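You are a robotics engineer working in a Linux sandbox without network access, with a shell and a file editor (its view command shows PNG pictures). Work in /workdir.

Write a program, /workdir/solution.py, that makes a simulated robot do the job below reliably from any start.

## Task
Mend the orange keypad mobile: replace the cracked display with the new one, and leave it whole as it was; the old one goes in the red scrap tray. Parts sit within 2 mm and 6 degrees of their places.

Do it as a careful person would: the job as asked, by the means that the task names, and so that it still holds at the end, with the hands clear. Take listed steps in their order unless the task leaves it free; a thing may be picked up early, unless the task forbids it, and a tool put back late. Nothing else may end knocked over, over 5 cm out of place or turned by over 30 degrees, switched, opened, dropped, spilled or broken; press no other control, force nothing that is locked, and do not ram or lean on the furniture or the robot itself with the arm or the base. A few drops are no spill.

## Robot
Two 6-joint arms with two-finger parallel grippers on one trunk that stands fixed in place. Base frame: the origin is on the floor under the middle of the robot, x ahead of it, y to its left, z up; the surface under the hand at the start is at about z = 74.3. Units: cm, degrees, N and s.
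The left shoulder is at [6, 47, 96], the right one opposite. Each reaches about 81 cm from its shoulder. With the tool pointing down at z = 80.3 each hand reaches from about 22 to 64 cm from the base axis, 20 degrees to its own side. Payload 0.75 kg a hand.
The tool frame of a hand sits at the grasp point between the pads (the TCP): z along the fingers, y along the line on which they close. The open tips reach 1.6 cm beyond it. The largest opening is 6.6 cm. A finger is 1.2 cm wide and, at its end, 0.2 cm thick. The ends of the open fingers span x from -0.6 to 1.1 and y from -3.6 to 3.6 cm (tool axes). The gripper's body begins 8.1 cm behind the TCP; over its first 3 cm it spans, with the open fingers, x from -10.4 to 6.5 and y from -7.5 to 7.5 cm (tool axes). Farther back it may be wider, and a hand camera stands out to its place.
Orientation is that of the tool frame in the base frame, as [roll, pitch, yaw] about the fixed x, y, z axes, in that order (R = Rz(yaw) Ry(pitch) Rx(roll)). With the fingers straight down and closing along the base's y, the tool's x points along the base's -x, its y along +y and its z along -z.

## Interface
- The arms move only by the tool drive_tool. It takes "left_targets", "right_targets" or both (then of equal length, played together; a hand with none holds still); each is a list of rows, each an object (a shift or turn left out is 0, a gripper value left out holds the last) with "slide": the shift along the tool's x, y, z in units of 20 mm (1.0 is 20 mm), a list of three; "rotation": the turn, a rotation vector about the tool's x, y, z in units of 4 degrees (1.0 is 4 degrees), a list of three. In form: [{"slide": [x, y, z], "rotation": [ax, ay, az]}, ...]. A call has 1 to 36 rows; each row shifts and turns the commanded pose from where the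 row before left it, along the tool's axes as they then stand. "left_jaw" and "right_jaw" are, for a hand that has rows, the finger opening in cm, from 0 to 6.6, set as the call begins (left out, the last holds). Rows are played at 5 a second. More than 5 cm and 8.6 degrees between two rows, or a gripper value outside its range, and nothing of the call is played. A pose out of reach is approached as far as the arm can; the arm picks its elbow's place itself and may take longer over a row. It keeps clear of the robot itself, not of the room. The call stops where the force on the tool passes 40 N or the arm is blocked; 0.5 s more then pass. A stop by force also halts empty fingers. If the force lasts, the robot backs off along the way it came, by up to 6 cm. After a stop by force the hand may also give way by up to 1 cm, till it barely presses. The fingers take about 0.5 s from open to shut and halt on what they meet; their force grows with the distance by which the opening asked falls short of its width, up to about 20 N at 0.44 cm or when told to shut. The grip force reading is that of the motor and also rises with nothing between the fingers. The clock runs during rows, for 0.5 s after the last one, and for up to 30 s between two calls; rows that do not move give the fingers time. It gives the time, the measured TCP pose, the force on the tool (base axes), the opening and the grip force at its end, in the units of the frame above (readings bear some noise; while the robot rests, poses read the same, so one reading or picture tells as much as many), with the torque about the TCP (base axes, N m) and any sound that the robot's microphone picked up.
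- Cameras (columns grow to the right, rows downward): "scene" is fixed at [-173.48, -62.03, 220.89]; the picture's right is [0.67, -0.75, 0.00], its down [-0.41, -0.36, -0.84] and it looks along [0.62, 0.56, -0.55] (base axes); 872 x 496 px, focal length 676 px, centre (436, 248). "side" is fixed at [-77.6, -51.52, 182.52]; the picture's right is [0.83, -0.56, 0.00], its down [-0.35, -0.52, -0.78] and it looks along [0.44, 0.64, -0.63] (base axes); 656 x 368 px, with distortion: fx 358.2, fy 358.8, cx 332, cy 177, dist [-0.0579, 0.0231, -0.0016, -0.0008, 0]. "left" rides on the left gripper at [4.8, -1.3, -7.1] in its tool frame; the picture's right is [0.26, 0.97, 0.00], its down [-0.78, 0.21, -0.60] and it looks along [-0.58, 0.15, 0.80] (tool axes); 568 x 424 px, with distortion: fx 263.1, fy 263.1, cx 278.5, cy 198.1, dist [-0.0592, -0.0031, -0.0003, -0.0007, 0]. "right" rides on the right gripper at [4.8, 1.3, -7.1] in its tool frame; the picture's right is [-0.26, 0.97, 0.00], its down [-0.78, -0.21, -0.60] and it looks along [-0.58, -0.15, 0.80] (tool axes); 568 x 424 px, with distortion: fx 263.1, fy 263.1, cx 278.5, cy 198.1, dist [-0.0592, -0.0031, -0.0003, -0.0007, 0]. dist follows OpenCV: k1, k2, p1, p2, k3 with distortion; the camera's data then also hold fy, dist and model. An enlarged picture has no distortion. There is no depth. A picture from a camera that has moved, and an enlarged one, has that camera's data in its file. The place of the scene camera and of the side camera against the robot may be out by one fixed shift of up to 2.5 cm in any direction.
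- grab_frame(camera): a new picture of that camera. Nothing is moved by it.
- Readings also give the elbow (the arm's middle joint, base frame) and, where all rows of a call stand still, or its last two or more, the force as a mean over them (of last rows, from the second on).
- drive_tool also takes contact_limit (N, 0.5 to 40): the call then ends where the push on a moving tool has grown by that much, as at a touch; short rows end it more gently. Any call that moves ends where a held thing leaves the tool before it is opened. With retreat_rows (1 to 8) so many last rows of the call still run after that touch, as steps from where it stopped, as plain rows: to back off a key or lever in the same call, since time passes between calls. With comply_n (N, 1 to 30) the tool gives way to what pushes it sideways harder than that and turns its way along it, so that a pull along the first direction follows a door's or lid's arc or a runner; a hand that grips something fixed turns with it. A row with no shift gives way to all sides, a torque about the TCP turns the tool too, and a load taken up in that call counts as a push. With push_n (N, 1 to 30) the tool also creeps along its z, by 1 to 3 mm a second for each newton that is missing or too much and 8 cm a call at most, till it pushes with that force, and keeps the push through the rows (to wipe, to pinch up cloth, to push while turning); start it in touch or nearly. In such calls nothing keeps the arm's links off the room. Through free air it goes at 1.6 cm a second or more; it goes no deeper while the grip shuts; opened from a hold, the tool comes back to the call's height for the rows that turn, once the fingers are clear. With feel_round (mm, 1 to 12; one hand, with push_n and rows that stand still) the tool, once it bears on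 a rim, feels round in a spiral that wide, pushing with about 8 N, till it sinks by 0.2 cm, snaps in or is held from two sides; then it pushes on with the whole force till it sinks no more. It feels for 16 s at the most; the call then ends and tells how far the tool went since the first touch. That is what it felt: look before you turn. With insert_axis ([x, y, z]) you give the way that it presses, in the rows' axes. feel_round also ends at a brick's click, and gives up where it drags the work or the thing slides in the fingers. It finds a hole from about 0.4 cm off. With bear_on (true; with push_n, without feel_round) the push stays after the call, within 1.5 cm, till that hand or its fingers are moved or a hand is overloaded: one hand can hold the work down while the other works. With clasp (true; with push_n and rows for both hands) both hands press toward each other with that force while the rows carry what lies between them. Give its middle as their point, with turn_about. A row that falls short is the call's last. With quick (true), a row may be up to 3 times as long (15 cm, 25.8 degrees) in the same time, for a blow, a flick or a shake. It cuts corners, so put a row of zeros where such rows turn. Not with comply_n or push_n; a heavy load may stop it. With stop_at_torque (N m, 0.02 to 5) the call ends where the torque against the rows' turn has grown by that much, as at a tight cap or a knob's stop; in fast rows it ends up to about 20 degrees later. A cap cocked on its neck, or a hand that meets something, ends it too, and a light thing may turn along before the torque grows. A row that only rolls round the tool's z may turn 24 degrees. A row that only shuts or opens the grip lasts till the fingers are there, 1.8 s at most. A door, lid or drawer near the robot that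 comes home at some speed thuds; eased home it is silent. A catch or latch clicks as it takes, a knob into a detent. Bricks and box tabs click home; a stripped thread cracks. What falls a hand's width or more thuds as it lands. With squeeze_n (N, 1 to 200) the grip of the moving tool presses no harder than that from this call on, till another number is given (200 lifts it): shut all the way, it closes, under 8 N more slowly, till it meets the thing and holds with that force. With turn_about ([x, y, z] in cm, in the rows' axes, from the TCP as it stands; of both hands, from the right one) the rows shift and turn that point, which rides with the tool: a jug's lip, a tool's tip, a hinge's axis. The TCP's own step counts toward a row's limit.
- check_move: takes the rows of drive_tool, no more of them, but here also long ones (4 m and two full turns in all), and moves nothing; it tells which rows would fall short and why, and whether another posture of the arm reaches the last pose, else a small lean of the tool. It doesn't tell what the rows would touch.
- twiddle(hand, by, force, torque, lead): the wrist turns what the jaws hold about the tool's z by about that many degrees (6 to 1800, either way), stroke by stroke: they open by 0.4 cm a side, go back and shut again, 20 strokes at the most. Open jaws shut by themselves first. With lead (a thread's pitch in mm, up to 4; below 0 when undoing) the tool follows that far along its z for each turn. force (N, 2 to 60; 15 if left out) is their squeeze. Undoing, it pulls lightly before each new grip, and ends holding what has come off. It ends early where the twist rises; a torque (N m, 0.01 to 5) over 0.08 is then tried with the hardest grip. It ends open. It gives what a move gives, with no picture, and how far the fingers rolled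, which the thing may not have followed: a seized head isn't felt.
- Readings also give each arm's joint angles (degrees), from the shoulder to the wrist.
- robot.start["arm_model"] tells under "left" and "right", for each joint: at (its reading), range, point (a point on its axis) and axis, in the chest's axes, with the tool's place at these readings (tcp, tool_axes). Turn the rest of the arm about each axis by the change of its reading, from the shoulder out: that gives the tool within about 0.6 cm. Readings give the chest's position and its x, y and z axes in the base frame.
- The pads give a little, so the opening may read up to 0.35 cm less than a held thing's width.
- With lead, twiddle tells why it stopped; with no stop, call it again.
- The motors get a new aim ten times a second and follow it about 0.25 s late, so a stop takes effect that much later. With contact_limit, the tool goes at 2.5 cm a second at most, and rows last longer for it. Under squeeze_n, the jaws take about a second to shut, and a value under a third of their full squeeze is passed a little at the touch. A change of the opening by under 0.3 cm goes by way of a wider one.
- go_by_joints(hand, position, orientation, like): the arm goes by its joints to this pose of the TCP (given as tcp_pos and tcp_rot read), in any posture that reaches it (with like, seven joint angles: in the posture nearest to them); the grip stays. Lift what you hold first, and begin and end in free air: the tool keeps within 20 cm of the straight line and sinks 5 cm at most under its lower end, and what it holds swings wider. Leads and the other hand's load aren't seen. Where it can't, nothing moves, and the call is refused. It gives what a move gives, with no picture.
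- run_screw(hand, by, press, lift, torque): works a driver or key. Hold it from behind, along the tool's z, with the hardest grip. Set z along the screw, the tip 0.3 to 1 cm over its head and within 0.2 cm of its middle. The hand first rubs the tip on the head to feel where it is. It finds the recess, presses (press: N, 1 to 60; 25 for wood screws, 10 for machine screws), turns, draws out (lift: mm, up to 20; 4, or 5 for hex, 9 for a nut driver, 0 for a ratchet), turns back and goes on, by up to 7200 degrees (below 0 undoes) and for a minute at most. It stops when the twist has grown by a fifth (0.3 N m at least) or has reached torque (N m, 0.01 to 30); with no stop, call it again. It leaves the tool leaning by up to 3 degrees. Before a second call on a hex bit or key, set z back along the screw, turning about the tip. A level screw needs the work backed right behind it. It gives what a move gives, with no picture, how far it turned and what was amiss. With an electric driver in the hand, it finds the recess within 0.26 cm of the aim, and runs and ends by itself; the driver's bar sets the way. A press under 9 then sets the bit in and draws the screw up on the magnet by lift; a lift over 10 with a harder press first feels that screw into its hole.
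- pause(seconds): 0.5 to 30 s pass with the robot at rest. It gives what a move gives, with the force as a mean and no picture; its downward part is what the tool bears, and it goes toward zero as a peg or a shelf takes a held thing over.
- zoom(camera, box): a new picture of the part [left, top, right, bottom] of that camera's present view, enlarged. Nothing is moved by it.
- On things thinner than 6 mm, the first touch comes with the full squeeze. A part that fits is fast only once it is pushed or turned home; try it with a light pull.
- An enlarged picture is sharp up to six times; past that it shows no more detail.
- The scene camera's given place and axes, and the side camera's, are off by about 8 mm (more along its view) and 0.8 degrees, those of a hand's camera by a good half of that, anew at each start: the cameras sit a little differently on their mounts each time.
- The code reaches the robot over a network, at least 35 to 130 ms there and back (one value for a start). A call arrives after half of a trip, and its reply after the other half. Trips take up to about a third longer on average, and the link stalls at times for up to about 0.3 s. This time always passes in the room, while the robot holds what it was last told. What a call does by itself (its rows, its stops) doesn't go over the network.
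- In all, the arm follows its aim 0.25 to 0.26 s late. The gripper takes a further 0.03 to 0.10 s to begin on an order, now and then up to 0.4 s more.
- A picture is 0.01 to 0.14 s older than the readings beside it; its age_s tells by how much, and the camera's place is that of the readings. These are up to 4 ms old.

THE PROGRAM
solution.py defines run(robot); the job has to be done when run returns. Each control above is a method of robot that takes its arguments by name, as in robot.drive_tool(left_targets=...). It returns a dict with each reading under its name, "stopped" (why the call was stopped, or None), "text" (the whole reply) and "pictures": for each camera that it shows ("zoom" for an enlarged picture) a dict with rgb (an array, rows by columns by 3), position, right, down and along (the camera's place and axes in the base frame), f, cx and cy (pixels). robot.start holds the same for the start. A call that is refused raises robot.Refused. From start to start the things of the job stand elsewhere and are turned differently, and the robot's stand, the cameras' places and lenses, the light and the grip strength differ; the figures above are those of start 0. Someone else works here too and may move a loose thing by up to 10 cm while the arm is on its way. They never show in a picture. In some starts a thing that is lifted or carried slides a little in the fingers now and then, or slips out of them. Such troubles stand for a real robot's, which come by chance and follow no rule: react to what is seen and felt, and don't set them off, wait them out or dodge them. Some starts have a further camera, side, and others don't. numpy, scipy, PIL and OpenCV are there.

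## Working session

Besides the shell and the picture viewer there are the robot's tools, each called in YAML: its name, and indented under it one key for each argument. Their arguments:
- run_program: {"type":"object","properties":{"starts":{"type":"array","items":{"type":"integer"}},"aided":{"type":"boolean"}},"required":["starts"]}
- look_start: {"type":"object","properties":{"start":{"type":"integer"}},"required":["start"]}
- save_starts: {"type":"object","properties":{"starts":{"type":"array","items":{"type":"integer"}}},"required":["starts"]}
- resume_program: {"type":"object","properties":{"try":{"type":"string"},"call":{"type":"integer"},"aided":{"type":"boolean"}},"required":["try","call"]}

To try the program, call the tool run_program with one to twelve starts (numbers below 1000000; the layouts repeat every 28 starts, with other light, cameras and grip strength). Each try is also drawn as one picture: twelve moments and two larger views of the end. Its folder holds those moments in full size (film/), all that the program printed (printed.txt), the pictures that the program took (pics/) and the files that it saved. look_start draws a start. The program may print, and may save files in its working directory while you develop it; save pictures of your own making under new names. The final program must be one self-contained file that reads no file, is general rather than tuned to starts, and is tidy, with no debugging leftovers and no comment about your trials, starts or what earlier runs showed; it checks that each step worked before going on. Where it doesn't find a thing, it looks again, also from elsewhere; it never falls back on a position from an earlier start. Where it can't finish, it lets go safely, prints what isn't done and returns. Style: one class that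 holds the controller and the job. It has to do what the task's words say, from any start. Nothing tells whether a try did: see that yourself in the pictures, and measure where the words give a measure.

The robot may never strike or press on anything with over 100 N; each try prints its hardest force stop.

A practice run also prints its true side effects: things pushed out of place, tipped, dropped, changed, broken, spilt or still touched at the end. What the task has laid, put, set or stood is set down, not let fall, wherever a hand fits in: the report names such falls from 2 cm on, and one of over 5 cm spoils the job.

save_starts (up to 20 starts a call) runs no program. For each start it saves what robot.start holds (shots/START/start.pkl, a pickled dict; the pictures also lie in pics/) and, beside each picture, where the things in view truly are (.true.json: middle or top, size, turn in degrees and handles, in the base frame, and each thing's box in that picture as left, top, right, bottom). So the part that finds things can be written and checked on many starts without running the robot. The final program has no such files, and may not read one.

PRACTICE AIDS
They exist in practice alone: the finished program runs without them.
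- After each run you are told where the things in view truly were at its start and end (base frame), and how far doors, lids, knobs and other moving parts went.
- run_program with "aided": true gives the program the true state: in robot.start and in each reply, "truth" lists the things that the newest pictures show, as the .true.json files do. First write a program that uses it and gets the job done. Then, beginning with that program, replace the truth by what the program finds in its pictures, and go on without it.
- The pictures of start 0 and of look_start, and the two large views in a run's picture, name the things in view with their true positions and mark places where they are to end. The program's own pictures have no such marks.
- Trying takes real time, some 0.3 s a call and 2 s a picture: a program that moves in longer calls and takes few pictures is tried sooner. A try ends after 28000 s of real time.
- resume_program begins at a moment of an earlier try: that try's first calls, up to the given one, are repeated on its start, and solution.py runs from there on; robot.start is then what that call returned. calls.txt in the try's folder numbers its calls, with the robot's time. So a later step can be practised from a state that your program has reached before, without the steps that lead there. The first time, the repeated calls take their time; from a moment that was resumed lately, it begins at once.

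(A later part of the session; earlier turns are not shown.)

View /workdir/m.png

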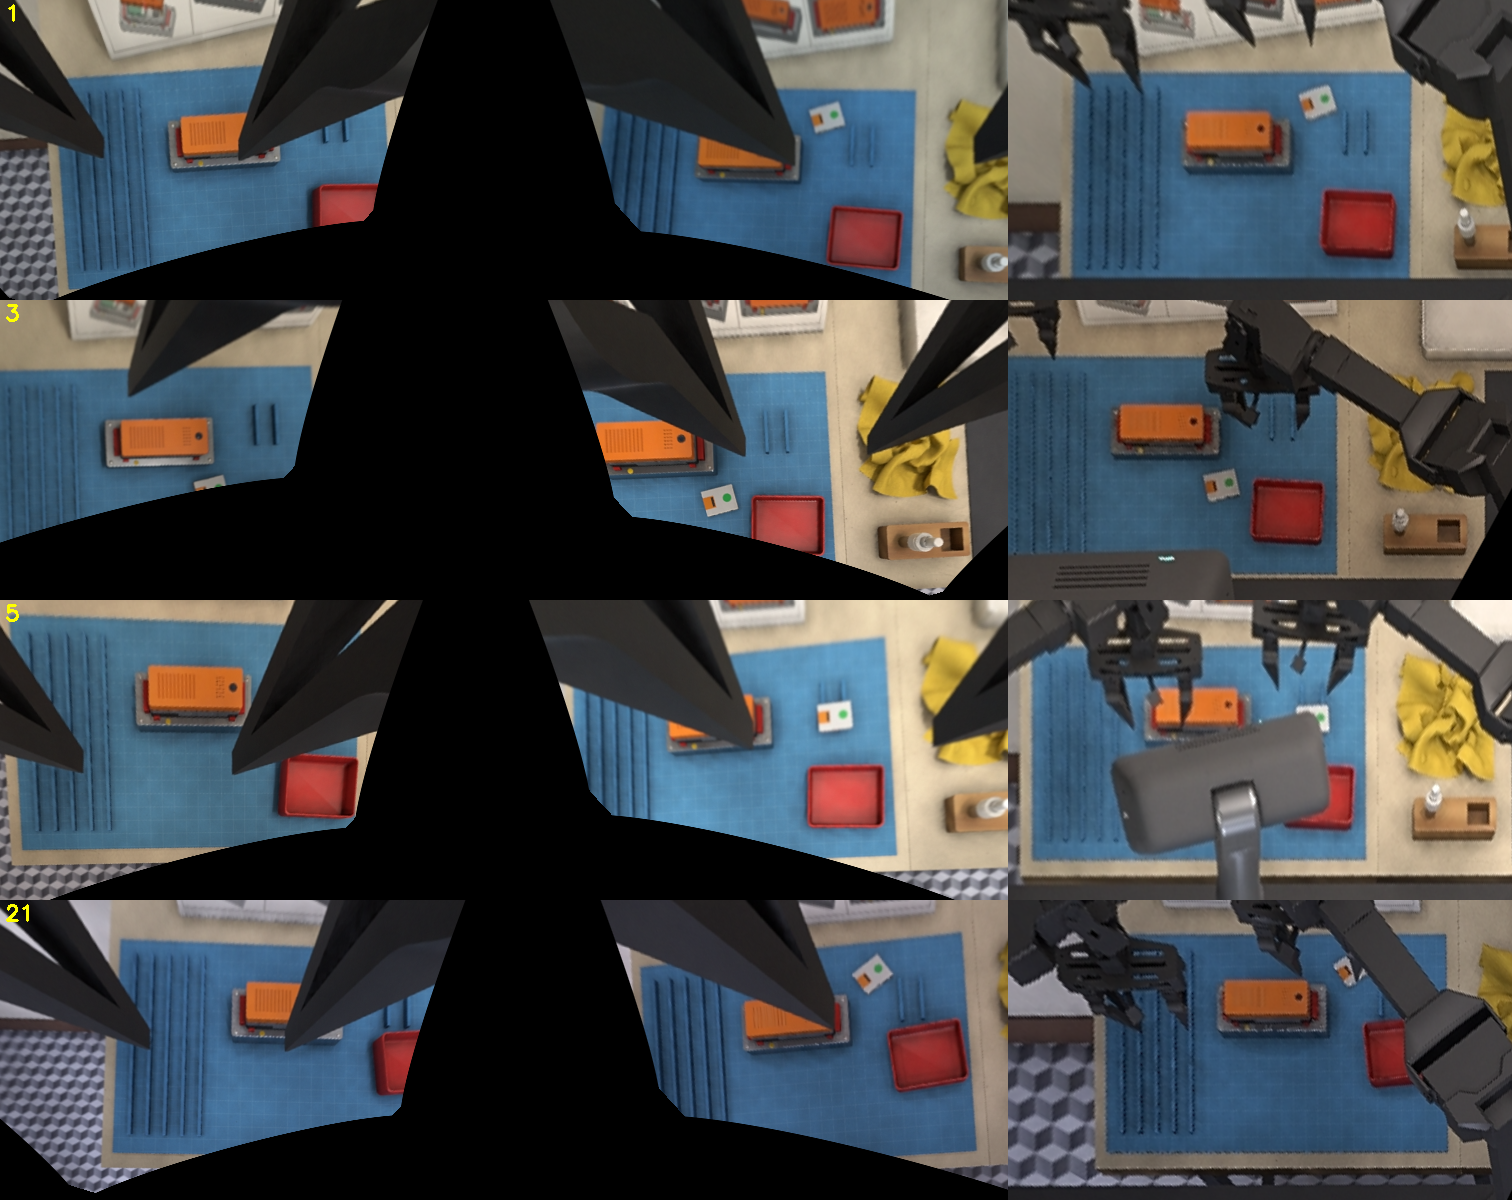

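```bash
mkdir -p /workdir/dev; cd /workdir; cat > dev/lib0.py <<'E'
import numpy as np, cv2, pickle, time
from scipy.spatial.transform import Rotation as Ro
np.set_printoptions(precision=3,suppress=True,linewidth=200)

def proj(p, X):
    d=np.asarray(X,float)-p['position']
    x,y,z=d@p['right'],d@p['down'],d@p['along']
    x=x/z;y=y/z
    k=p.get('dist',[0]*5); r2=x*x+y*y; s=1+k[0]*r2+k[1]*r2*r2
    return p['cx']+p['f']*x*s,p['cy']+p['f']*y*s,z

def zoom_at(robot,cam,p,X,size):
    u,v,z=proj(p,X); h=size/2*p['f']/z
    b=[int(max(0,u-h)),int(max(0,v-h*.746)),int(min(567,u+h)),int(min(423,v+h*.746))]
    try:
        return robot.zoom(camera=cam,box=b)
    except Exception as e: print(e,b)

def Rm(pitch=0,yaw=0,roll=0):
    return (Ro.from_euler('z',yaw,degrees=True)*Ro.from_euler('y',-pitch,degrees=True)*Ro.from_euler('x',roll,degrees=True)*Ro.from_euler('xyz',[180,0,180],degrees=True)).as_matrix()
def eul(R): return [float(a) for a in Ro.from_matrix(R).as_euler('xyz',degrees=True)]

class Arm:
    def __init__(s,robot,h):
        s.robot=robot; s.h=h; s.take(robot.start); s.cp=s.p.copy(); s.cR=s.R.copy()
    def take(s,r):
        s.r=r; s.p=np.array(r[s.h+'_tcp_pos'],float); s.R=Ro.from_euler('xyz',r[s.h+'_tcp_rot'],degrees=True).as_matrix()
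        s.f=np.array(r[s.h+'_force']); s.w=r[s.h+'_grip_width']; s.q=np.array(r[s.h+'_joint angles'])
    def go(s,p,R):
        s.take(s.robot.go_by_joints(hand=s.h,position=[float(a) for a in p],orientation=eul(R)))
        s.cp=np.array(p,float); s.cR=R.copy(); s.log('go')
    def rows(s,p,R,n):
        rv=Ro.from_matrix(s.cR.T@R).as_rotvec(); d=(np.asarray(p,float)-s.cp)/n; out=[]; Rk=s.cR
        for k in range(n):
            out.append({'slide':[float(a) for a in Rk.T@d/2],'rotation':[float(a) for a in np.degrees(rv)/n/4]})
            Rk=Rk@Ro.from_rotvec(rv/n).as_matrix()
        s.cp=np.array(p,float); s.cR=R.copy()
        return out
    def drive(s,rows,jaw=None,tag='',**kw):
        a={s.h+'_targets':rows}
        if jaw is not None: a[s.h+'_jaw']=jaw
        s.take(s.robot.drive_tool(**a,**kw)); s.log(tag)
    def to(s,p,R=None,n=1,still=0,**kw):
        s.drive(s.rows(p,s.cR if R is None else R,n)+[{'slide':[0,0,0]}]*still,**kw)
    def by(s,d,**kw): s.to(s.cp+np.array(d,float),**kw)
    def log(s,tag):
        print(f"{tag:8s} t={s.r['time']:.1f} cmd",s.cp,'p',s.p,'err',s.p-s.cp,'rot',np.degrees(Ro.from_matrix(s.R@s.cR.T).as_rotvec()).round(1),'F',s.f,'w',s.w,s.r[s.h+'_grip_force'],'q',s.q[[0,1,3,4,5,6]],s.r.get('stopped') or '')
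    def pic(s): return s.robot.grab_frame(camera=s.h)['pictures'][s.h]
E
cat > dev/e1.py <<'E'
def run(robot):
    L=Arm(robot,'left'); R=Arm(robot,'right')
    R.go([35,-30,100],Rm())
    L.go([45,4,88],Rm(15,-90))
    t=time.time()
    L.by([0,0,-5],n=4)
    print(L.r['text'], L.r.keys(), list(L.r.get('pictures',{})), time.time()-t)
    L.by([0,0,0],tag='zero')
    L.by([0,0,0],tag='zero')
    for ax in range(3):
        for sg in (1,-1):
            for k in range(5):
                d=np.zeros(3); d[ax]=sg*0.15
                L.by(d,tag=f'{ax}{sg}')
    print(time.time()-t)
    L.take(robot.pause(seconds=3)); L.log('pause')
    L.by([0,0,0],tag='zero')
E
cat dev/lib0.py dev/e1.py > solution.py
```

```text
(no output)
```

run_program:
  starts: [0]
  aided: true

```text
start 0: the program ran to its end; ended at 33 s after 37 calls; force stops 0; side effects: none; picture: runs/006_start0/film.png
truly, at the start (base frame, cm): new display middle [51.1, -11.9, 75.1], turned -89.0 degrees; front shell middle [45.0, 4.0, 76.9], turned -90.0 degrees; grey middle frame middle [45.0, 4.0, 77.3], turned -90.0 degrees; orange back cover middle [45.0, 4.0, 78.2], turned -90.0 degrees; red scrap tray top [38.8, -16.1, 74.7], turned 89.0 degrees; red scrap tray middle [38.8, -16.1, 75.5], turned 89.0 degrees; white spray pump middle [28.5, -34.3, 78.7], turned -90.0 degrees; yellow cloth middle [46.0, -37.5, 75.5]; phone repair leaflet middle [71.2, -4.8, 87.3], turned -91.0 degrees
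truly, at the end (base frame, cm): new display middle [51.1, -11.9, 75.1], turned -89.0 degrees; front shell middle [45.0, 4.0, 76.9], turned -90.0 degrees; grey middle frame middle [45.0, 4.0, 77.3], turned -90.0 degrees; orange back cover middle [45.0, 4.0, 78.2], turned -90.0 degrees; red scrap tray top [38.8, -16.1, 74.7], turned 89.0 degrees; white spray pump middle [28.5, -34.3, 78.7], turned -90.0 degrees; red scrap tray middle [38.8, -16.1, 75.5], turned 89.0 degrees; phone repair leaflet middle [71.2, -4.8, 87.3], turned -91.0 degrees; yellow cloth middle [46.0, -37.5, 75.5]; white tray middle [67.8, -48.0, 75.5], turned -90.0 degrees
 64.1  11.9  60.4 -51.4] 
1-1      t=20.6 cmd [45.    4.15 83.  ] p [44.54  4.87 81.11] err [-0.46  0.72 -1.89] rot [ 1.8  1.4 -0. ] F [-2.2  2.3 -1.1] w 6.61 0.1 q [ 43.9  48.1  63.6  11.9  60.7 -51.2] 
1-1      t=21.4 cmd [45.  4. 83.] p [44.58  4.71 81.31] err [-0.42  0.71 -1.69] rot [ 1.6  1.3 -0.1] F [-3.6  3.2 -0.3] w 6.61 0.0 q [ 44.   48.1  63.2  11.9  60.8 -51.1] 
21       t=22.1 cmd [45.    4.   83.15] p [44.64  4.67 81.42] err [-0.36  0.67 -1.73] rot [ 1.6  1.3 -0.1] F [-2.5  3.6 -1.6] w 6.61 0.1 q [ 44.   48.1  63.   11.9  61.  -51.1] 
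21       t=22.9 cmd [45.   4.  83.3] p [44.59  4.62 81.44] err [-0.41  0.62 -1.86] rot [ 1.6  1.3 -0.1] F [-2.   2.5 -1.1] w 6.61 0.1 q [ 44.1  48.1  63.   11.9  61.  -51. ] 
21       t=23.7 cmd [45.    4.   83.45] p [44.6   4.58 81.49] err [-0.4   0.58 -1.96] rot [ 1.6  1.3 -0.1] F [-1.   1.4 -1.4] w 6.61 0.1 q [ 44.1  48.1  62.9  11.9  61.1 -51. ] 
21       t=24.4 cmd [45.   4.  83.6] p [44.57  4.6  81.51] err [-0.43  0.6  -2.09] rot [ 1.6  1.3 -0.1] F [-0.2  0.5 -2.1] w 6.61 0.1 q [ 44.1  48.   62.8  11.9  61.2 -50.9] 
21       t=25.2 cmd [45.    4.   83.75] p [44.55  4.61 81.59] err [-0.45  0.61 -2.16] rot [ 1.7  1.5 -0.1] F [-1.1  2.3 -1.7] w 6.61 0.0 q [ 44.1  48.   62.7  11.9  61.5 -50.9] 
2-1      t=25.9 cmd [45.   4.  83.6] p [44.56  4.6  81.62] err [-0.44  0.6  -1.98] rot [ 1.7  1.5 -0.1] F [-0.8  0.9 -1.4] w 6.61 0.1 q [ 44.1  48.   62.7  11.9  61.5 -50.9] 
2-1      t=26.7 cmd [45.    4.   83.45] p [44.65  4.48 81.77] err [-0.35  0.48 -1.68] rot [ 1.5  1.3 -0.1] F [-2.9  3.  -0.2] w 6.61 0.1 q [ 44.1  48.   62.4  11.9  61.5 -50.9] 
2-1      t=27.4 cmd [45.   4.  83.3] p [44.66  4.47 81.79] err [-0.34  0.47 -1.51] rot [ 1.5  1.2 -0.1] F [-3.2  3.7  0.1] w 6.61 0.1 q [ 44.1  48.   62.3  11.9  61.5 -50.9] 
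2-1      t=28.2 cmd [45.    4.   83.15] p [44.67  4.46 81.8 ] err [-0.33  0.46 -1.35] rot [ 1.5  1.2 -0.1] F [-2.3  1.1  0. ] w 6.61 0.0 q [ 44.1  48.   62.3  11.9  61.5 -50.9] 
2-1      t=29.0 cmd [45.  4. 83.] p [44.74  4.42 81.82] err [-0.26  0.42 -1.18] rot [ 1.3  1.1 -0.1] F [-1.8  1.7 -0.4] w 6.61 0.0 q [ 44.1  48.   62.3  11.9  61.3 -50.9] 
31.57361125946045
pause    t=32.5 cmd [45.  4. 83.] p [44.76  4.39 81.83] err [-0.24  0.39 -1.17] rot [ 1.3  1.  -0. ] F [-1.1  1.3  0.3] w 6.61 0.1 q [ 44.1  48.   62.3  11.9  61.3 -50.9] 
zero     t=33.3 cmd [45.  4. 83.] p [44.77  4.38 81.83] err [-0.23  0.38 -1.17] rot [ 1.3  1.  -0. ] F [-1.7  0.3 -0.4] w 6.61 0.0 q [ 44.1  48.   62.2  11.9  61.3 -50.9]
```

```bash
cd /workdir; cut -c1-420 runs/006_start0/printed.txt | sed 's/ w 6.6.*q/ q/' | head -52; ls runs/006_start0/pics | head -30
```

```text
go       t=1.3 cmd [ 35. -30. 100.] p [ 35.07 -29.93  99.28] err [ 0.07  0.07 -0.72] rot [-0.8  1.2  0.1] F [4.9 3.  1.5] q [ 30.5  -1.8 105.2  -0.1  78.1  30.3] 
go       t=3.3 cmd [45.  4. 88.] p [44.57  4.37 87.03] err [-0.43  0.37 -0.97] rot [ 1.5  1.  -0.1] F [-4.7  5.4  0. ] q [ 44.3  44.1  59.2  11.   68.2 -49.1] 
         t=4.7 cmd [45.  4. 83.] p [44.81  4.15 82.78] err [-0.19  0.15 -0.22] rot [ 0.9  0.2 -0.2] F [ 0.3 -1.6  2. ] q [ 44.3  47.2  62.   11.6  61.5 -50.6] 
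time: 4.7
left_tcp_pos: [44.81, 4.15, 82.78]
left_tcp_rot: [-179.8, 14.1, 89.9]
left_force: [0.3, -1.6, 2.0]
left_moment: [0.14, 0.07, -0.03]
left_grip_width: 6.61
left_grip_force: 0.1
left_joint angles: [44.3, 47.2, 0.0, 62.0, 11.6, 61.5, -50.6]
left_elbow: [24.78, 28.66, 111.85]
right_tcp_pos: [34.96, -29.99, 99.21]
right_tcp_rot: [-179.2, -1.2, -179.8]
right_force: [3.0, 2.5, 1.3]
right_moment: [-0.05, 0.1, 0.03]
right_grip_width: 6.6
right_grip_force: 0.1
right_joint angles: [30.5, -2.0, 0.0, 105.5, -0.1, 77.9, 30.3]
right_elbow: [10.16, -44.18, 126.09]
left joints allow a turn about the tool's z of: [120.0, -220.0]
chest position: [0.01, -0.01, 95.99]
chest axes: [[1.0, 0.0, 0.0], [0.0, 1.0, 0.0], [0.0, 0.0, 1.0]] dict_keys(['stopped', 'text', 'time', 'left_tcp_pos', 'left_tcp_rot', 'left_force', 'left_moment', 'left_grip_width', 'left_grip_force', 'left_joint angles', 'left_elbow', 'right_tcp_pos', 'right_tcp_rot', 'right_force', 'right_moment', 'right_grip_width', 'right_grip_force', 'right_joint angles', 'right_elbow', "left joints allow a turn about the tool's
zero     t=5.5 cmd [45.  4. 83.] p [44.82  4.13 82.7 ] err [-0.18  0.13 -0.3 ] rot [ 0.9  0.2 -0.2] F [ 1. -1.  2.] q [ 44.3  47.2  62.1  11.7  61.4 -50.6] 
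zero     t=6.2 cmd [45.  4. 83.] p [44.81  4.14 82.68] err [-0.19  0.14 -0.32] rot [ 0.9  0.2 -0.2] F [ 0.3 -1.4  1.6] q [ 44.3  47.2  62.1  11.7  61.4 -50.6] 
01       t=7.0 cmd [45.15  4.   83.  ] p [44.79  4.18 82.5 ] err [-0.36  0.18 -0.5 ] rot [ 1.   0.4 -0.2] F [-1.9  2.   1.4] q [ 44.3  47.4  62.1  11.7  61.4 -50.7] 
01       t=7.7 cmd [45.3  4.  83. ] p [44.8   4.3  82.12] err [-0.5   0.3  -0.88] rot [ 1.3  0.6 -0.2] F [-5.3  5.   1. ] q [ 44.2  47.8  62.1  11.7  61.4 -50.8] 
01       t=8.5 cmd [45.45  4.   83.  ] p [44.97  4.22 82.11] err [-0.48  0.22 -0.89] rot [ 1.2  0.6 -0.2] F [-6.4  5.6  0.3] q [ 44.1  48.2  61.4  11.7  61.7 -50.8] 
01       t=9.2 cmd [45.6  4.  83. ] p [45.14  4.29 82.11] err [-0.46  0.29 -0.89] rot [ 1.2  0.6 -0.1] F [-6.4  5.   0.6] q [ 44.   48.4  61.1  11.7  61.9 -50.9] 
01       t=10.0 cmd [45.75  4.   83.  ] p [45.21  4.28 82.12] err [-0.54  0.28 -0.88] rot [ 1.2  0.6 -0.1] F [-5.3  5.1 -0.3] q [ 43.9  48.5  60.8  11.7  62.  -50.9] 
0-1      t=10.8 cmd [45.6  4.  83. ] p [45.21  4.28 82.11] err [-0.39  0.28 -0.89] rot [ 1.2  0.6 -0.1] F [-0.2 -0.5  0.6] q [ 43.9  48.5  60.8  11.7  62.  -50.9] 
0-1      t=11.5 cmd [45.45  4.   83.  ] p [45.21  4.28 82.1 ] err [-0.24  0.28 -0.9 ] rot [ 1.2  0.6 -0.1] F [ 0.7 -0.4  1.1] q [ 43.9  48.5  60.8  11.7  62.  -50.9] 
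0-1      t=12.3 cmd [45.3  4.  83. ] p [45.2   4.29 82.09] err [-0.1   0.29 -0.91] rot [ 1.2  0.6 -0.1] F [ 1.  -1.8  1.1] q [ 43.9  48.5  60.8  11.7  62.  -50.9] 
0-1      t=13.1 cmd [45.15  4.   83.  ] p [44.92  4.33 81.73] err [-0.23  0.33 -1.27] rot [ 1.4  0.9 -0.2] F [ 4.  -3.  -1.1] q [ 44.1  48.5  61.5  11.7  61.6 -50.9] 
0-1      t=13.8 cmd [45.  4. 83.] p [44.78  4.32 81.59] err [-0.22  0.32 -1.41] rot [ 1.5  0.9 -0.2] F [ 3.7 -2.4  0. ] q [ 44.2  48.5  61.8  11.7  61.4 -50.8] 
11       t=14.6 cmd [45.    4.15 83.  ] p [44.6   4.51 81.25] err [-0.4   0.36 -1.75] rot [ 1.8  1.2 -0.2] F [ 5.8 -4.8 -1.8] q [ 44.2  48.5  62.5  11.7  61.1 -50.8] 
11       t=15.3 cmd [45.   4.3 83. ] p [44.5   4.6  81.09] err [-0.5   0.3  -1.91] rot [ 1.9  1.4 -0.2] F [ 5.3 -5.6 -0.9] q [ 44.2  48.5  62.9  11.7  61.  -50.9] 
11       t=16.1 cmd [45.    4.45 83.  ] p [44.36  4.81 80.79] err [-0.64  0.36 -2.21] rot [ 2.1  1.6 -0.3] F [ 6.6 -6.  -1.6] q [ 44.1  48.4  63.5  11.8  60.8 -51.1] 
11       t=16.8 cmd [45.   4.6 83. ] p [44.4   4.99 80.78] err [-0.6   0.39 -2.22] rot [ 2.2  1.7 -0.2] F [ 6.5 -6.7 -2.3] q [ 44.   48.3  63.9  11.9  60.7 -51.3] 
11       t=17.6 cmd [45.    4.75 83.  ] p [44.43  5.23 80.62] err [-0.57  0.48 -2.38] rot [ 2.2  1.7 -0.2] F [ 6.5 -5.8 -1.3] q [ 43.8  48.1  64.4  11.9  60.3 -51.6] 
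1-1      t=18.4 cmd [45.   4.6 83. ] p [44.43  5.23 80.63] err [-0.57  0.63 -2.37] rot [ 2.2  1.7 -0.2] F [ 5.7 -4.8 -2.3] q [ 43.8  48.1  64.4  11.9  60.3 -51.6] 
1-1      t=19.1 cmd [45.    4.45 83.  ] p [44.47  5.19 80.72] err [-0.53  0.74 -2.28] rot [ 2.1  1.7 -0.2] F [-0.3  1.1 -1.6] q [ 43.8  48.1  64.3  11.9  60.3 -51.5] 
1-1      t=19.9 cmd [45.   4.3 83. ] p [44.51  5.09 80.86] err [-0.49  0.79 -2.14] rot [ 2.   1.6 -0.1] F [-1.5  1.4 -2.3] q [ 43.8  48.1  64.1  11.9  60.4 -51.4] 
1-1      t=20.6 cmd [45.    4.15 83.  ] p [44.54  4.87 81.11] err [-0.46  0.72 -1.89] rot [ 1.8  1.4 -0. ] F [-2.2  2.3 -1.1] q [ 43.9  48.1  63.6  11.9  60.7 -51.2] 
1-1      t=21.4 cmd [45.  4. 83.] p [44.58  4.71 81.31] err [-0.42  0.71 -1.69] rot [ 1.6  1.3 -0.1] F [-3.6  3.2 -0.3] q [ 44.   48.1  63.2  11.9  60.8 -51.1] 
21       t=22.1 cmd [45.    4.   83.15] p [44.64  4.67 81.42] err [-0.36  0.67 -1.73] rot [ 1.6  1.3 -0.1] F [-2.5  3.6 -1.6] q [ 44.   48.1  63.   11.9  61.  -51.1] 
21       t=22.9 cmd [45.   4.  83.3] p [44.59  4.62 81.44] err [-0.41  0.62 -1.86] rot [ 1.6  1.3 -0.1] F [-2.   2.5 -1.1] q [ 44.1  48.1  63.   11.9  61.  -51. ] 
21       t=23.7 cmd [45.    4.   83.45] p [44.6   4.58 81.49] err [-0.4   0.58 -1.96] rot [ 1.6  1.3 -0.1] F [-1.   1.4 -1.4] q [ 44.1  48.1  62.9  11.9  61.1 -51. ] 
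21       t=24.4 cmd [45.   4.  83.6] p [44.57  4.6  81.51] err [-0.43  0.6  -2.09] rot [ 1.6  1.3 -0.1] F [-0.2  0.5 -2.1] q [ 44.1  48.   62.8  11.9  61.2 -50.9] 
21       t=25.2 cmd [45.    4.   83.75] p [44.55  4.61 81.59] err [-0.45  0.61 -2.16] rot [ 1.7  1.5 -0.1] F [-1.1  2.3 -1.7] q [ 44.1  48.   62.7  11.9  61.5 -50.9] 
2-1      t=25.9 cmd [45.   4.  83.6] p [44.56  4.6  81.62] err [-0.44  0.6  -1.98] rot [ 1.7  1.5 -0.1] F [-0.8  0.9 -1.4] q [ 44.1  48.   62.7  11.9  61.5 -50.9] 
2-1      t=26.7 cmd [45.    4.   83.45] p [44.65  4.48 81.77] err [-0.35  0.48 -1.68] rot [ 1.5  1.3 -0.1] F [-2.9  3.  -0.2] q [ 44.1  48.   62.4  11.9  61.5 -50.9] 
000_left.json
000_left.png
000_right.json
000_right.png
000_scene.json
000_scene.png
000_side.json
000_side.png
```

```bash
cd /workdir; sed -n 23p runs/006_start0/printed.txt | cut -c380-; cat > dev/kin.py <<'E'
class Chain:
    J=[0,1,3,4,5,6]
    def __init__(s,m,chest):
        s.q0=np.array(m['at'])[s.J]; s.pt=np.array(m['point'])[s.J]+chest
        a=np.array(m['axis'])[s.J]; s.ax=a/np.linalg.norm(a,axis=1)[:,None]
        s.p0=np.array(m['tcp'])+chest; s.R0=Ro.from_matrix(np.array(m['tool_axes']).T).as_matrix()
        s.rng=np.array(m['range'])[s.J]
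    def fk(s,q,jac=False):
        R=np.eye(3); t=np.zeros(3); axes=[];pts=[]
        for a,p,d in zip(s.ax,s.pt,np.radians(q-s.q0)):
            axes.append(R@a); pts.append(R@p+t)
            Rj=cv2.Rodrigues(a*d)[0]
            t=t+R@(p-Rj@p); R=R@Rj
        p=R@s.p0+t; R=R@s.R0
        if not jac: return p,R
        axes=np.array(axes); pts=np.array(pts)
        return p,R,np.vstack([np.cross(axes,p-pts).T,axes.T])*np.pi/180,pts
    def ik(s,p,R,q):
        q=np.array(q,float)
        for _ in range(60):
            a,b,J,_=s.fk(q,True)
            e=np.r_[p-a,20*cv2.Rodrigues(R@b.T)[0].ravel()]; J=J*np.r_[1,1,1,20,20,20][:,None]
            if np.abs(e).max()<1e-4: break
            dq=np.linalg.solve(J.T@J+1e-5*np.eye(6),J.T@e)
            q+=dq*min(1,15/np.abs(dq).max())
        return q
E
cat dev/lib0.py dev/kin.py > t.py; cat >> t.py <<'E'
import re
d=pickle.load(open('shots/0/start.pkl','rb'))
C=Chain(d['arm_model']['left'],np.array([0,0,96.]))
for l in open('runs/006_start0/printed.txt').readlines()[1:]:
    if ' cmd ' not in l: continue
    v=[np.array(list(map(float,x.split()))) for x in re.findall(r'\[([^\]]*)\]',l)]
    cp,p,rot,q=v[0],v[1],v[3],v[5]
    qc=C.ik(cp,Rm(15,-90),q); qm=C.ik(p,Ro.from_rotvec(np.radians(rot)).as_matrix()@Rm(15,-90),q)
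    print(l[:6],(C.fk(q)[0]-p).round(2),'qc',qc.round(2),'e',(qc-qm).round(2))
E
python3 t.py
```

```text
left joints allow a turn about the tool's z of", 'chest position', 'chest axes', 'truth', 'pictures']) [] 1.4030675888061523
go     [0.03 0.01 0.04] qc [ 44.14  43.61  58.54  11.55  67.73 -49.35] e [-0.17 -0.56 -0.61  0.46 -0.55 -0.28]
       [ 0.05 -0.01 -0.01] qc [ 44.14  46.94  62.18  12.24  60.91 -50.95] e [-0.19 -0.19  0.07  0.64 -0.61 -0.33]
zero   [0.02 0.   0.03] qc [ 44.14  46.94  62.18  12.24  60.91 -50.95] e [-0.2  -0.3   0.12  0.63 -0.55 -0.33]
zero   [ 0.03 -0.01  0.05] qc [ 44.14  46.94  62.18  12.24  60.91 -50.95] e [-0.2  -0.28  0.05  0.63 -0.5  -0.31]
01     [ 0.01 -0.02  0.03] qc [ 44.03  47.19  61.71  12.23  61.15 -51.01] e [-0.27 -0.24 -0.37  0.55 -0.32 -0.32]
01     [ 0.01 -0.    0.  ] qc [ 43.92  47.44  61.23  12.23  61.39 -51.07] e [-0.31 -0.38 -0.83  0.61 -0.07 -0.34]
01     [ 0.02  0.03 -0.02] qc [ 43.81  47.69  60.75  12.22  61.64 -51.13] e [-0.33 -0.49 -0.64  0.54 -0.07 -0.33]
01     [-0.05 -0.01 -0.07] qc [ 43.7   47.95  60.26  12.21  61.89 -51.19] e [-0.27 -0.39 -0.83  0.54  0.02 -0.35]
01     [ 0.02  0.   -0.02] qc [ 43.59  48.2   59.76  12.21  62.15 -51.24] e [-0.33 -0.26 -1.06  0.54  0.13 -0.39]
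0-1    [ 0.02  0.   -0.01] qc [ 43.7   47.95  60.26  12.21  61.89 -51.19] e [-0.22 -0.53 -0.57  0.54 -0.11 -0.33]
0-1    [0.02 0.   0.  ] qc [ 43.81  47.69  60.75  12.22  61.64 -51.13] e [-0.12 -0.79 -0.09  0.55 -0.35 -0.27]
0-1    [ 0.03 -0.01  0.01] qc [ 43.92  47.44  61.23  12.23  61.39 -51.07] e [-0.01 -1.02  0.33  0.55 -0.55 -0.2 ]
0-1    [ 0.01 -0.02  0.01] qc [ 44.03  47.19  61.71  12.23  61.15 -51.01] e [-0.04 -1.31  0.2   0.46 -0.5  -0.09]
0-1    [ 0.02 -0.01 -0.01] qc [ 44.14  46.94  62.18  12.24  60.91 -50.95] e [-0.07 -1.51  0.31  0.54 -0.47 -0.15]
11     [ 0.01 -0.01 -0.03] qc [ 44.02  46.71  62.63  12.28  60.72 -51.12] e [-0.17 -1.75  0.12  0.57 -0.45 -0.26]
11     [-0.01  0.03 -0.08] qc [ 43.91  46.47  63.08  12.33  60.53 -51.29] e [-0.27 -1.98  0.24  0.52 -0.54 -0.37]
11     [0.03 0.02 0.01] qc [ 43.79  46.24  63.53  12.38  60.34 -51.47] e [-0.32 -2.14 -0.03  0.51 -0.39 -0.29]
11     [-0.07 -0.01 -0.08] qc [ 43.68  46.01  63.97  12.43  60.16 -51.64] e [-0.28 -2.26  0.17  0.56 -0.6  -0.41]
11     [ 0.   -0.05  0.03] qc [ 43.56  45.78  64.41  12.47  59.98 -51.82] e [-0.19 -2.31 -0.05  0.52 -0.34 -0.25]
1-1    [ 0.   -0.05  0.02] qc [ 43.68  46.01  63.97  12.43  60.16 -51.64] e [-0.07 -2.08 -0.49  0.47 -0.17 -0.08]
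1-1    [ 0.   -0.04 -0.02] qc [ 43.79  46.24  63.53  12.38  60.34 -51.47] e [ 0.07 -1.84 -0.76  0.35 -0.1   0.12]
1-1    [ 0.01  0.   -0.06] qc [ 43.91  46.47  63.08  12.33  60.53 -51.29] e [ 0.13 -1.59 -0.98  0.34  0.01  0.11]
1-1    [ 0.02  0.03 -0.06] qc [ 44.02  46.71  62.63  12.28  60.72 -51.12] e [ 0.09 -1.3  -1.04  0.34  0.09 -0.01]
1-1    [ 0.03  0.   -0.04] qc [ 44.14  46.94  62.18  12.24  60.91 -50.95] e [ 0.15 -1.07 -1.11  0.22  0.1   0.2 ]
21     [-0.01  0.01 -0.06] qc [ 44.14  46.83  62.1   12.22  61.1  -50.9 ] e [ 0.16 -1.25 -0.84  0.23  0.01  0.19]
21     [-0.03 -0.01 -0.08] qc [ 44.14  46.71  62.02  12.19  61.29 -50.85] e [ 0.09 -1.35 -0.91  0.22  0.19  0.16]
21     [-0.03  0.02 -0.08] qc [ 44.14  46.59  61.94  12.17  61.48 -50.81] e [ 0.06 -1.5  -0.82  0.22  0.25  0.15]
21     [ 0.03 -0.04  0.05] qc [ 44.14  46.48  61.86  12.15  61.67 -50.76] e [ 0.06 -1.52 -1.05  0.19  0.5   0.2 ]
21     [ 0.01 -0.02  0.01] qc [ 44.14  46.36  61.78  12.12  61.87 -50.71] e [ 0.07 -1.67 -0.88  0.14  0.26  0.19]
2-1    [-0.   -0.01 -0.02] qc [ 44.14  46.48  61.86  12.15  61.67 -50.76] e [ 0.07 -1.57 -0.72  0.17  0.01  0.12]
2-1    [ 0.02  0.   -0.  ] qc [ 44.14  46.59  61.94  12.17  61.48 -50.81] e [ 0.05 -1.45 -0.36  0.19 -0.18  0.06]
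2-1    [ 0.05 -0.02  0.03] qc [ 44.14  46.71  62.02  12.19  61.29 -50.85] e [ 0.03 -1.3  -0.31  0.28 -0.3  -0.03]
2-1    [ 0.04 -0.01  0.02] qc [ 44.14  46.83  62.1   12.22  61.1  -50.9 ] e [ 0.03 -1.2  -0.17  0.31 -0.53 -0.09]
2-1    [ 0.02 -0.02  0.01] qc [ 44.14  46.94  62.18  12.24  60.91 -50.95] e [ 0.07 -1.1  -0.06  0.22 -0.55 -0.01]
pause  [ 0.    0.01 -0.  ] qc [ 44.14  46.94  62.18  12.24  60.91 -50.95] e [ 0.03 -1.1  -0.04  0.32 -0.47 -0.17]
zero   [ 0.03 -0.01  0.05] qc [ 44.14  46.94  62.18  12.24  60.91 -50.95] e [ 0.03 -1.13  0.03  0.32 -0.5  -0.18]
```

```bash
cd /workdir; cat > dev/servo0.py <<'E'
LOG=[]
class Arm2(Arm):
    def __init__(s,robot,h):
        s.C=Chain(robot.start['arm_model'][h],np.array([0,0,96.])); s.quiet=True
        Arm.__init__(s,robot,h)
        s.mid=np.array([0,-1.3,-0.45,0,-0.15,0]); s.half=np.array([.28,.95,.55,.52,.35,.28]); s.qc=s.qm.copy()
        s.e=np.array([s.mid-s.half,s.mid+s.half])
    def take(s,r):
        Arm.take(s,r); s.qm=s.C.ik(s.p,s.R,s.q[s.C.J])
    def log(s,tag):
        s.qc=s.C.ik(s.cp,s.cR,s.qm)
        LOG.append(dict(tag=tag,h=s.h,cp=s.cp.copy(),cR=s.cR.copy(),qc=s.qc.copy(),qm=s.qm.copy(),r={k:v for k,v in s.r.items() if k not in('pictures',)}))
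        if not s.quiet: Arm.log(s,tag)
    def step(s,qt,tol=0.04,tag='step',**kw):
        d=qt-s.qm; q0=s.qm.copy(); mid=s.e.mean(0)
        qc=np.where(d>tol,qt+s.e[1],np.where(d<-tol,qt+s.e[0],s.qm+mid))
        p,R=s.C.fk(qc)
        n=int(max(np.linalg.norm(p-s.cp)/2.5,np.degrees(np.linalg.norm(cv2.Rodrigues(R@s.cR.T)[0]))/7))+1
        s.to(p,R,n=n,tag=tag,**kw); LOG[-1]['qt']=qt.copy()
        m=s.qm-q0; e=s.qc-s.qm
        for j in range(6):
            if abs(d[j])>tol:
                k=int(d[j]>0)
                s.e[k,j]+=0.6*(e[j]-s.e[k,j]) if m[j]*np.sign(d[j])>0.04 else 0.6*d[j]
    def servo(s,p,R,n=3,tol=0.04,**kw):
        qt=s.C.ik(np.array(p,float),R,s.qm)
        for k in range(n):
            s.step(qt,**kw)
            if np.abs(s.p-p).max()<tol: break
    def shot(s,box=None,tag='pic'):
        r=s.robot.zoom(camera=s.h,box=box) if box else s.robot.grab_frame(camera=s.h)
        p=r['pictures']['zoom' if box else s.h]
        LOG.append(dict(tag=tag,h=s.h,pic=p,qm=s.qm.copy(),qc=s.qc.copy(),p=s.p.copy(),R=s.R.copy(),w=s.w,truth=r.get('truth')))
        return p
def dump(): pickle.dump(LOG,open('log.pkl','wb'))
E
cat > dev/e2.py <<'E'
def run(robot):
    L=Arm2(robot,'left'); R=Arm2(robot,'right'); rng=np.random.default_rng(0)
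    try:
        R.go([35,-30,100],Rm())
        L.go([45,4,90],Rm(15,-90)); L.shot()
        L.servo([45,4,85],L.cR.copy(),1); L.shot()
        for k in range(14):
            p=np.array([45,4,82.5])+rng.uniform(-.4,.4,3)
            L.servo(p,Rm(15,-90),4,tol=0.03); L.shot([60,0,500,328])
        for w in (5,3,1.5,0):
            L.by([0,0,0],jaw=w,still=2); L.shot()
        L.by([0,0,8],jaw=6.6,n=3)
        L.go([45,4,90],Rm(-15,90)); L.shot()
        L.servo([45,4,82.5],Rm(-15,90),2); L.shot()
        for pos,o in (([45,4,86],(10,0)),([45,6,86],(0,-45)),([42,4,84],(30,0)),([45,12,84],(30,-90)),([45,6,86],(-10,135)),([45,6,86],(-10,180)),([47,8,86],(0,-135))):
            L.by([0,0,5],n=2)
            try: L.go(np.array(pos)+[0,0,3],Rm(*o))
            except Exception as e: print(pos,o,e); continue
            L.servo(pos,Rm(*o),1); L.shot()
    finally: dump()
E
cat dev/lib0.py dev/kin.py dev/servo0.py dev/e2.py > solution.py
```

```text
(no output)
```

run_program:
  starts: [0,1]
  aided: true

```text
start 0: the program ran to its end; ended at 81 s after 109 calls; force stops 0; side effects: none; picture: runs/007_start0/film.png
truly, at the start (base frame, cm): new display middle [51.1, -11.9, 75.1], turned -89.0 degrees; front shell middle [45.0, 4.0, 76.9], turned -90.0 degrees; grey middle frame middle [45.0, 4.0, 77.3], turned -90.0 degrees; orange back cover middle [45.0, 4.0, 78.2], turned -90.0 degrees; red scrap tray top [38.8, -16.1, 74.7], turned 89.0 degrees; red scrap tray middle [38.8, -16.1, 75.5], turned 89.0 degrees; white spray pump middle [28.5, -34.3, 78.7], turned -90.0 degrees; yellow cloth middle [46.0, -37.5, 75.5]; phone repair leaflet middle [71.2, -4.8, 87.3], turned -91.0 degrees
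truly, at the end (base frame, cm): new display middle [51.1, -11.9, 75.1], turned -89.0 degrees; front shell middle [45.0, 4.0, 76.9], turned -90.0 degrees; grey middle frame middle [45.0, 4.0, 77.3], turned -90.0 degrees; orange back cover middle [45.0, 4.0, 78.2], turned -90.0 degrees; red scrap tray top [38.8, -16.1, 74.7], turned 89.0 degrees; white spray pump middle [28.5, -34.3, 78.7], turned -90.0 degrees; phone repair leaflet middle [71.2, -4.8, 87.3], turned -91.0 degrees; yellow cloth middle [46.0, -37.5, 75.5]; red scrap tray middle [38.8, -16.1, 75.5], turned 89.0 degrees; white tray middle [67.8, -48.0, 75.5], turned -90.0 degrees
[45, 6, 86] (-10, 135) it found no way there; nothing moved

start 1: the program ran to its end; ended at 93 s after 113 calls; force stops 0; side effects: none; picture: runs/007_start1/film.png
truly, at the start (base frame, cm): new display middle [53.0, -8.8, 74.6], turned -72.0 degrees; front shell middle [45.0, 4.0, 76.9], turned -90.0 degrees; grey middle frame middle [45.0, 4.0, 77.3], turned -90.0 degrees; orange back cover middle [45.0, 4.0, 78.2], turned -90.0 degrees; red scrap tray top [32.0, -16.0, 74.7], turned -93.0 degrees; red scrap tray middle [32.0, -16.0, 75.5], turned -93.0 degrees; white spray pump middle [28.5, -34.3, 78.7], turned -90.0 degrees; yellow cloth middle [46.0, -37.5, 75.5]; phone repair leaflet middle [73.6, 2.6, 87.3], turned -81.0 degrees
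truly, at the end (base frame, cm): new display middle [53.0, -8.8, 74.6], turned -72.0 degrees; front shell middle [45.0, 4.0, 76.9], turned -90.0 degrees; grey middle frame middle [45.0, 4.0, 77.3], turned -90.0 degrees; orange back cover middle [45.0, 4.0, 78.2], turned -90.0 degrees; red scrap tray top [32.0, -16.0, 74.7], turned -93.0 degrees; white spray pump middle [28.5, -34.3, 78.7], turned -90.0 degrees; phone repair leaflet middle [73.6, 2.6, 87.3], turned -81.0 degrees; yellow cloth middle [46.0, -37.5, 75.5]; red scrap tray middle [32.0, -16.0, 75.5], turned -93.0 degrees
[45, 6, 86] (-10, 135) it found no way there; nothing moved
```

```bash
ls /workdir/runs/*/ | tail -20
```

```text
printed.txt
solution.py

/workdir/runs/007_start0/:
calls.txt
film
film.png
log.pkl
pics
printed.txt
solution.py

/workdir/runs/007_start1/:
calls.txt
film
film.png
log.pkl
pics
printed.txt
solution.py
```

```bash
cd /workdir; cat dev/lib0.py dev/kin.py > t.py; cat >> t.py <<'E'
for run in ('007_start0','007_start1'):
    LOG=pickle.load(open(f'runs/{run}/log.pkl','rb'))
    d=pickle.load(open(f'shots/{run[-1]}/start.pkl','rb'))
    C=Chain(d['arm_model']['left'],np.array([0,0,96.]))
    E=[];T=[];prev=None
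    for i,l in enumerate(LOG):
        if l['h']!='left': continue
        if 'qt' in l and i<50 and run[-1]=='0':
            print(i,'want',(l['qt']-prev).round(2),'left',(l['qt']-l['qm']).round(2),'e',(l['qc']-l['qm']).round(2),'dp',(C.fk(l['qm'])[0]-C.fk(l['qt'])[0]).round(2))
        prev=l['qm']
        if 'qt' in l and i<78:
            J=C.fk(l['qm'],True)[2]*180/np.pi
            T.append(J.T@np.r_[np.array(l['r']['left_force'])/100,l['r']['left_moment']]);E.append(l['qc']-l['qm'])
    E=np.array(E);T=np.array(T)
    for j in range(6):
        a=np.polyfit(E[:,j],T[:,j],1); print(j,'Nm/deg',a,'res',np.std(T[:,j]-np.polyval(a,E[:,j])).round(3))
E
python3 t.py
```

```text
3 want [-0.06  2.66  3.21  0.77 -7.13 -1.84] left [ 0.13  0.03  0.27 -0.41 -0.3   0.34] e [-0.15 -0.32  0.37  0.11 -0.8   0.06] dp [ 0.03 -0.04  0.19]
5 want [ 0.18  2.68  0.96 -0.05 -3.58 -0.39] left [-0.12  0.15 -0.42  0.58  0.29 -0.07] e [ 0.16 -0.19 -0.15  0.06 -0.39 -0.14] dp [-0.03  0.11 -0.1 ]
6 want [-0.12  0.15 -0.42  0.58  0.29 -0.07] left [-0.05 -0.21  0.5   0.27 -0.5  -0.04] e [-0.25 -0.46 -0.5   0.55 -0.3  -0.15] dp [ 0.03 -0.01  0.02]
7 want [-0.05 -0.21  0.5   0.27 -0.5  -0.04] left [ 0.07 -0.12  0.2  -0.22 -0.01 -0.04] e [-0.17 -2.37  0.22  0.22 -0.52  0.06] dp [ 0.06 -0.06  0.01]
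8 want [ 0.07 -0.12  0.2  -0.22 -0.01 -0.04] left [-0.    0.33 -0.76  0.04  0.52 -0.04] e [ 0.2  -1.99 -0.63 -0.13  0.23  0.06] dp [-0.08  0.11 -0.06]
10 want [ 0.03 -1.72  1.76  0.09  0.05 -0.12] left [ 0.03  0.03  0.28  0.09  0.08 -0.17] e [ 0.   -2.1  -0.04  0.4  -0.03 -0.32] dp [ 0.17 -0.08  0.18]
11 want [ 0.03  0.03  0.28  0.09  0.08 -0.17] left [ 0.03  0.03 -0.28  0.09  0.22 -0.17] e [ 0.   -1.24 -0.44  0.45  0.15 -0.39] dp [-0.    0.09 -0.12]
12 want [ 0.03  0.03 -0.28  0.09  0.22 -0.17] left [ 0.01  0.09 -0.41  0.05  0.25  0.05] e [-0.01 -1.18 -1.11  0.46  0.23 -0.28] dp [-0.05  0.1  -0.13]
13 want [ 0.01  0.09 -0.41  0.05  0.25  0.05] left [ 0.    0.08 -0.13 -0.33  0.34 -0.02] e [-0.   -0.29 -1.    0.12  0.45  0.26] dp [-0.   -0.11  0.05]
15 want [-0.29  1.18 -1.64 -0.32  0.8  -0.23] left [ 0.    0.1  -0.18 -0.05  0.2   0.14] e [-0.19 -0.22 -1.13 -0.19  0.46 -0.16] dp [-0.01 -0.    0.02]
17 want [-0.24  0.78 -0.61  0.03  0.   -0.19] left [-0.11 -0.28  0.62  0.1  -0.27 -0.03] e [-0.31 -0.54 -0.43  0.1  -0.34 -0.25] dp [ 0.04 -0.17  0.04]
18 want [-0.11 -0.28  0.62  0.1  -0.27 -0.03] left [-0.06 -0.24  0.53  0.01  0.02 -0.12] e [-0.33 -2.35  0.2   0.26 -0.5  -0.08] dp [ 0.11 -0.19  0.05]
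19 want [-0.06 -0.24  0.53  0.01  0.02 -0.12] left [-0.03 -0.13  0.18  0.01 -0.05 -0.05] e [-0.33 -2.41  0.18  0.04 -0.12 -0.28] dp [ 0.01 -0.05 -0.03]
20 want [-0.03 -0.13  0.18  0.01 -0.05 -0.05] left [-0.05  0.06 -0.16  0.32  0.14 -0.19] e [-0.08 -2.3  -0.06  0.35 -0.36 -0.45] dp [ 0.01  0.06 -0.04]
22 want [ 0.47  0.49 -2.17  0.04  1.58  0.74] left [-0.29  0.58 -1.17  0.02  0.35 -0.18] e [-0.08  0.15 -1.86  0.02  0.73  0.1 ] dp [-0.45  0.05 -0.04]
23 want [-0.29  0.58 -1.17  0.02  0.35 -0.18] left [ 0.13 -0.07  0.28  0.14 -0.56 -0.08] e [-0.21 -0.21 -1.11  0.16  0.03 -0.37] dp [0.06 0.15 0.05]
24 want [ 0.13 -0.07  0.28  0.14 -0.56 -0.08] left [ 0.16  0.15 -0.39 -0.04  0.21  0.5 ] e [ 0.19 -2.16 -0.38  0.22 -0.21  0.17] dp [ 0.05  0.16 -0.04]
25 want [ 0.16  0.15 -0.39 -0.04  0.21  0.5 ] left [ 0.17  0.17 -0.36 -0.11  0.09  0.16] e [ 0.29 -0.01 -1.58 -0.04  0.35  0.32] dp [ 0.03  0.17 -0.01]
27 want [ 0.07 -1.65  3.45  0.15 -1.83 -0.44] left [-0.01  0.08 -0.2  -0.1   0.18  0.06] e [ 0.19 -2.15 -0.42  0.13 -0.11  0.03] dp [-0.04 -0.01 -0.01]
28 want [-0.01  0.08 -0.2  -0.1   0.18  0.06] left [-0.01 -0.08  0.09 -0.11  0.04  0.13] e [-0.03 -0.17 -1.36 -0.28  0.35  0.39] dp [-0.   -0.06 -0.02]
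29 want [-0.01 -0.08  0.09 -0.11  0.04  0.13] left [ 0.08  0.34 -0.43  0.25  0.21 -0.22] e [ 0.07 -1.84 -0.78  0.01  0.25  0.08] dp [0.06 0.17 0.1 ]
30 want [ 0.08  0.34 -0.43  0.25  0.21 -0.22] left [-0.05  0.18 -0.28 -0.19  0.24  0.07] e [ 0.15  0.04 -1.67 -0.02  0.57  0.07] dp [-0.08 -0.05  0.05]
32 want [ 0.15  1.22 -1.45 -0.24  0.32  0.31] left [ 0.07  0.14 -0.25 -0.26  0.16  0.13] e [ 0.24  0.11 -1.81 -0.35  0.62  0.29] dp [-0.02  0.02  0.03]
34 want [ 0.03 -0.8   0.56 -0.27  0.3   0.11] left [ 0.06 -0.01 -0.28  0.06  0.07  0.08] e [ 0.01 -1.99 -0.88 -0.17  0.62  0.32] dp [-0.03  0.14 -0.17]
35 want [ 0.06 -0.01 -0.28  0.06  0.07  0.08] left [-0.08  0.03  0.34  0.26  0.03 -0.27] e [ 0.14 -0.93 -1.37  0.32  0.63  0.03] dp [ 0.13 -0.13  0.2 ]
36 want [-0.08  0.03  0.34  0.26  0.03 -0.27] left [0.1  0.01 0.02 0.18 0.16 0.09] e [-0.16 -0.98 -0.75  0.28  0.36  0.13] dp [0.16 0.06 0.02]
37 want [0.1  0.01 0.02 0.18 0.16 0.09] left [ 0.05  0.01  0.01 -0.15  0.14 -0.08] e [ 0.21 -0.97 -1.14  0.06  0.77  0.07] dp [ 0.05 -0.04  0.03]
39 want [-0.07  0.78 -2.04 -0.28  1.41  0.11] left [ 0.04 -0.65  0.64  0.27 -0.49  0.01] e [-0.16 -0.6  -0.86  0.07  0.25  0.1 ] dp [ 0.08  0.07 -0.35]
40 want [ 0.04 -0.65  0.64  0.27 -0.49  0.01] left [ 0.07 -0.65  0.61  0.27  0.18  0.04] e [ 0.27 -2.64 -0.15  0.38 -0.    0.14] dp [ 0.27 -0.04 -0.33]
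41 want [ 0.07 -0.65  0.61  0.27  0.18  0.04] left [ 0.07 -0.26  0.4  -0.23 -0.08  0.05] e [ 0.29 -2.63  0.03  0.05  0.36  0.15] dp [ 0.09 -0.09 -0.03]
42 want [ 0.07 -0.26  0.4  -0.23 -0.08  0.05] left [-0.05 -0.26  0.43  0.22 -0.27 -0.29] e [ 0.21 -2.79  0.3   0.19 -0.34 -0.16] dp [ 0.05 -0.04 -0.05]
44 want [-0.45  0.06  0.38  0.33 -0.45 -0.77] left [ 0.3  -0.41  0.25 -0.16 -0.32 -0.09] e [ 0.12 -0.75  0.36 -0.02 -0.45  0.01] dp [ 0.13  0.21 -0.28]
45 want [ 0.3  -0.41  0.25 -0.16 -0.32 -0.09] left [-0.06 -0.32  0.27  0.15 -0.26 -0.22] e [ 0.17 -3.01  0.53  0.25 -0.58 -0.18] dp [-0.04  0.   -0.2 ]
46 want [-0.06 -0.32  0.27  0.15 -0.26 -0.22] left [-0.09 -0.13  0.18  0.15 -0.38 -0.16] e [-0.09 -3.01  0.59  0.19 -0.85 -0.17] dp [-0.09  0.01 -0.06]
47 want [-0.09 -0.13  0.18  0.15 -0.38 -0.16] left [-0.07  0.23  0.2  -0.03 -0.03  0.05] e [-0.11 -2.72  0.72  0.11 -0.66 -0.06] dp [ 0.05 -0.16  0.35]
49 want [ 0.28  0.56  0.41 -0.03 -0.62  0.29] left [-0.05 -0.07 -0.24 -0.05  0.3   0.13] e [ 0.14 -0.66  0.38  0.13 -0.35  0.08] dp [-0.07 -0.01 -0.19]
0 Nm/deg [-0.474  0.014] res 0.409
1 Nm/deg [-0.018  0.109] res 0.573
2 Nm/deg [-1.341 -0.828] res 1.198
3 Nm/deg [-0.04   0.011] res 0.108
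4 Nm/deg [ 0.913 -0.221] res 1.097
5 Nm/deg [ 0.003 -0.003] res 0.024
0 Nm/deg [-0.27  -0.028] res 0.385
1 Nm/deg [0.232 0.411] res 0.628
2 Nm/deg [-2.81  -1.364] res 0.907
3 Nm/deg [-0.037  0.004] res 0.089
4 Nm/deg [ 1.552 -0.071] res 1.232
5 Nm/deg [ 0.033 -0.002] res 0.026
```

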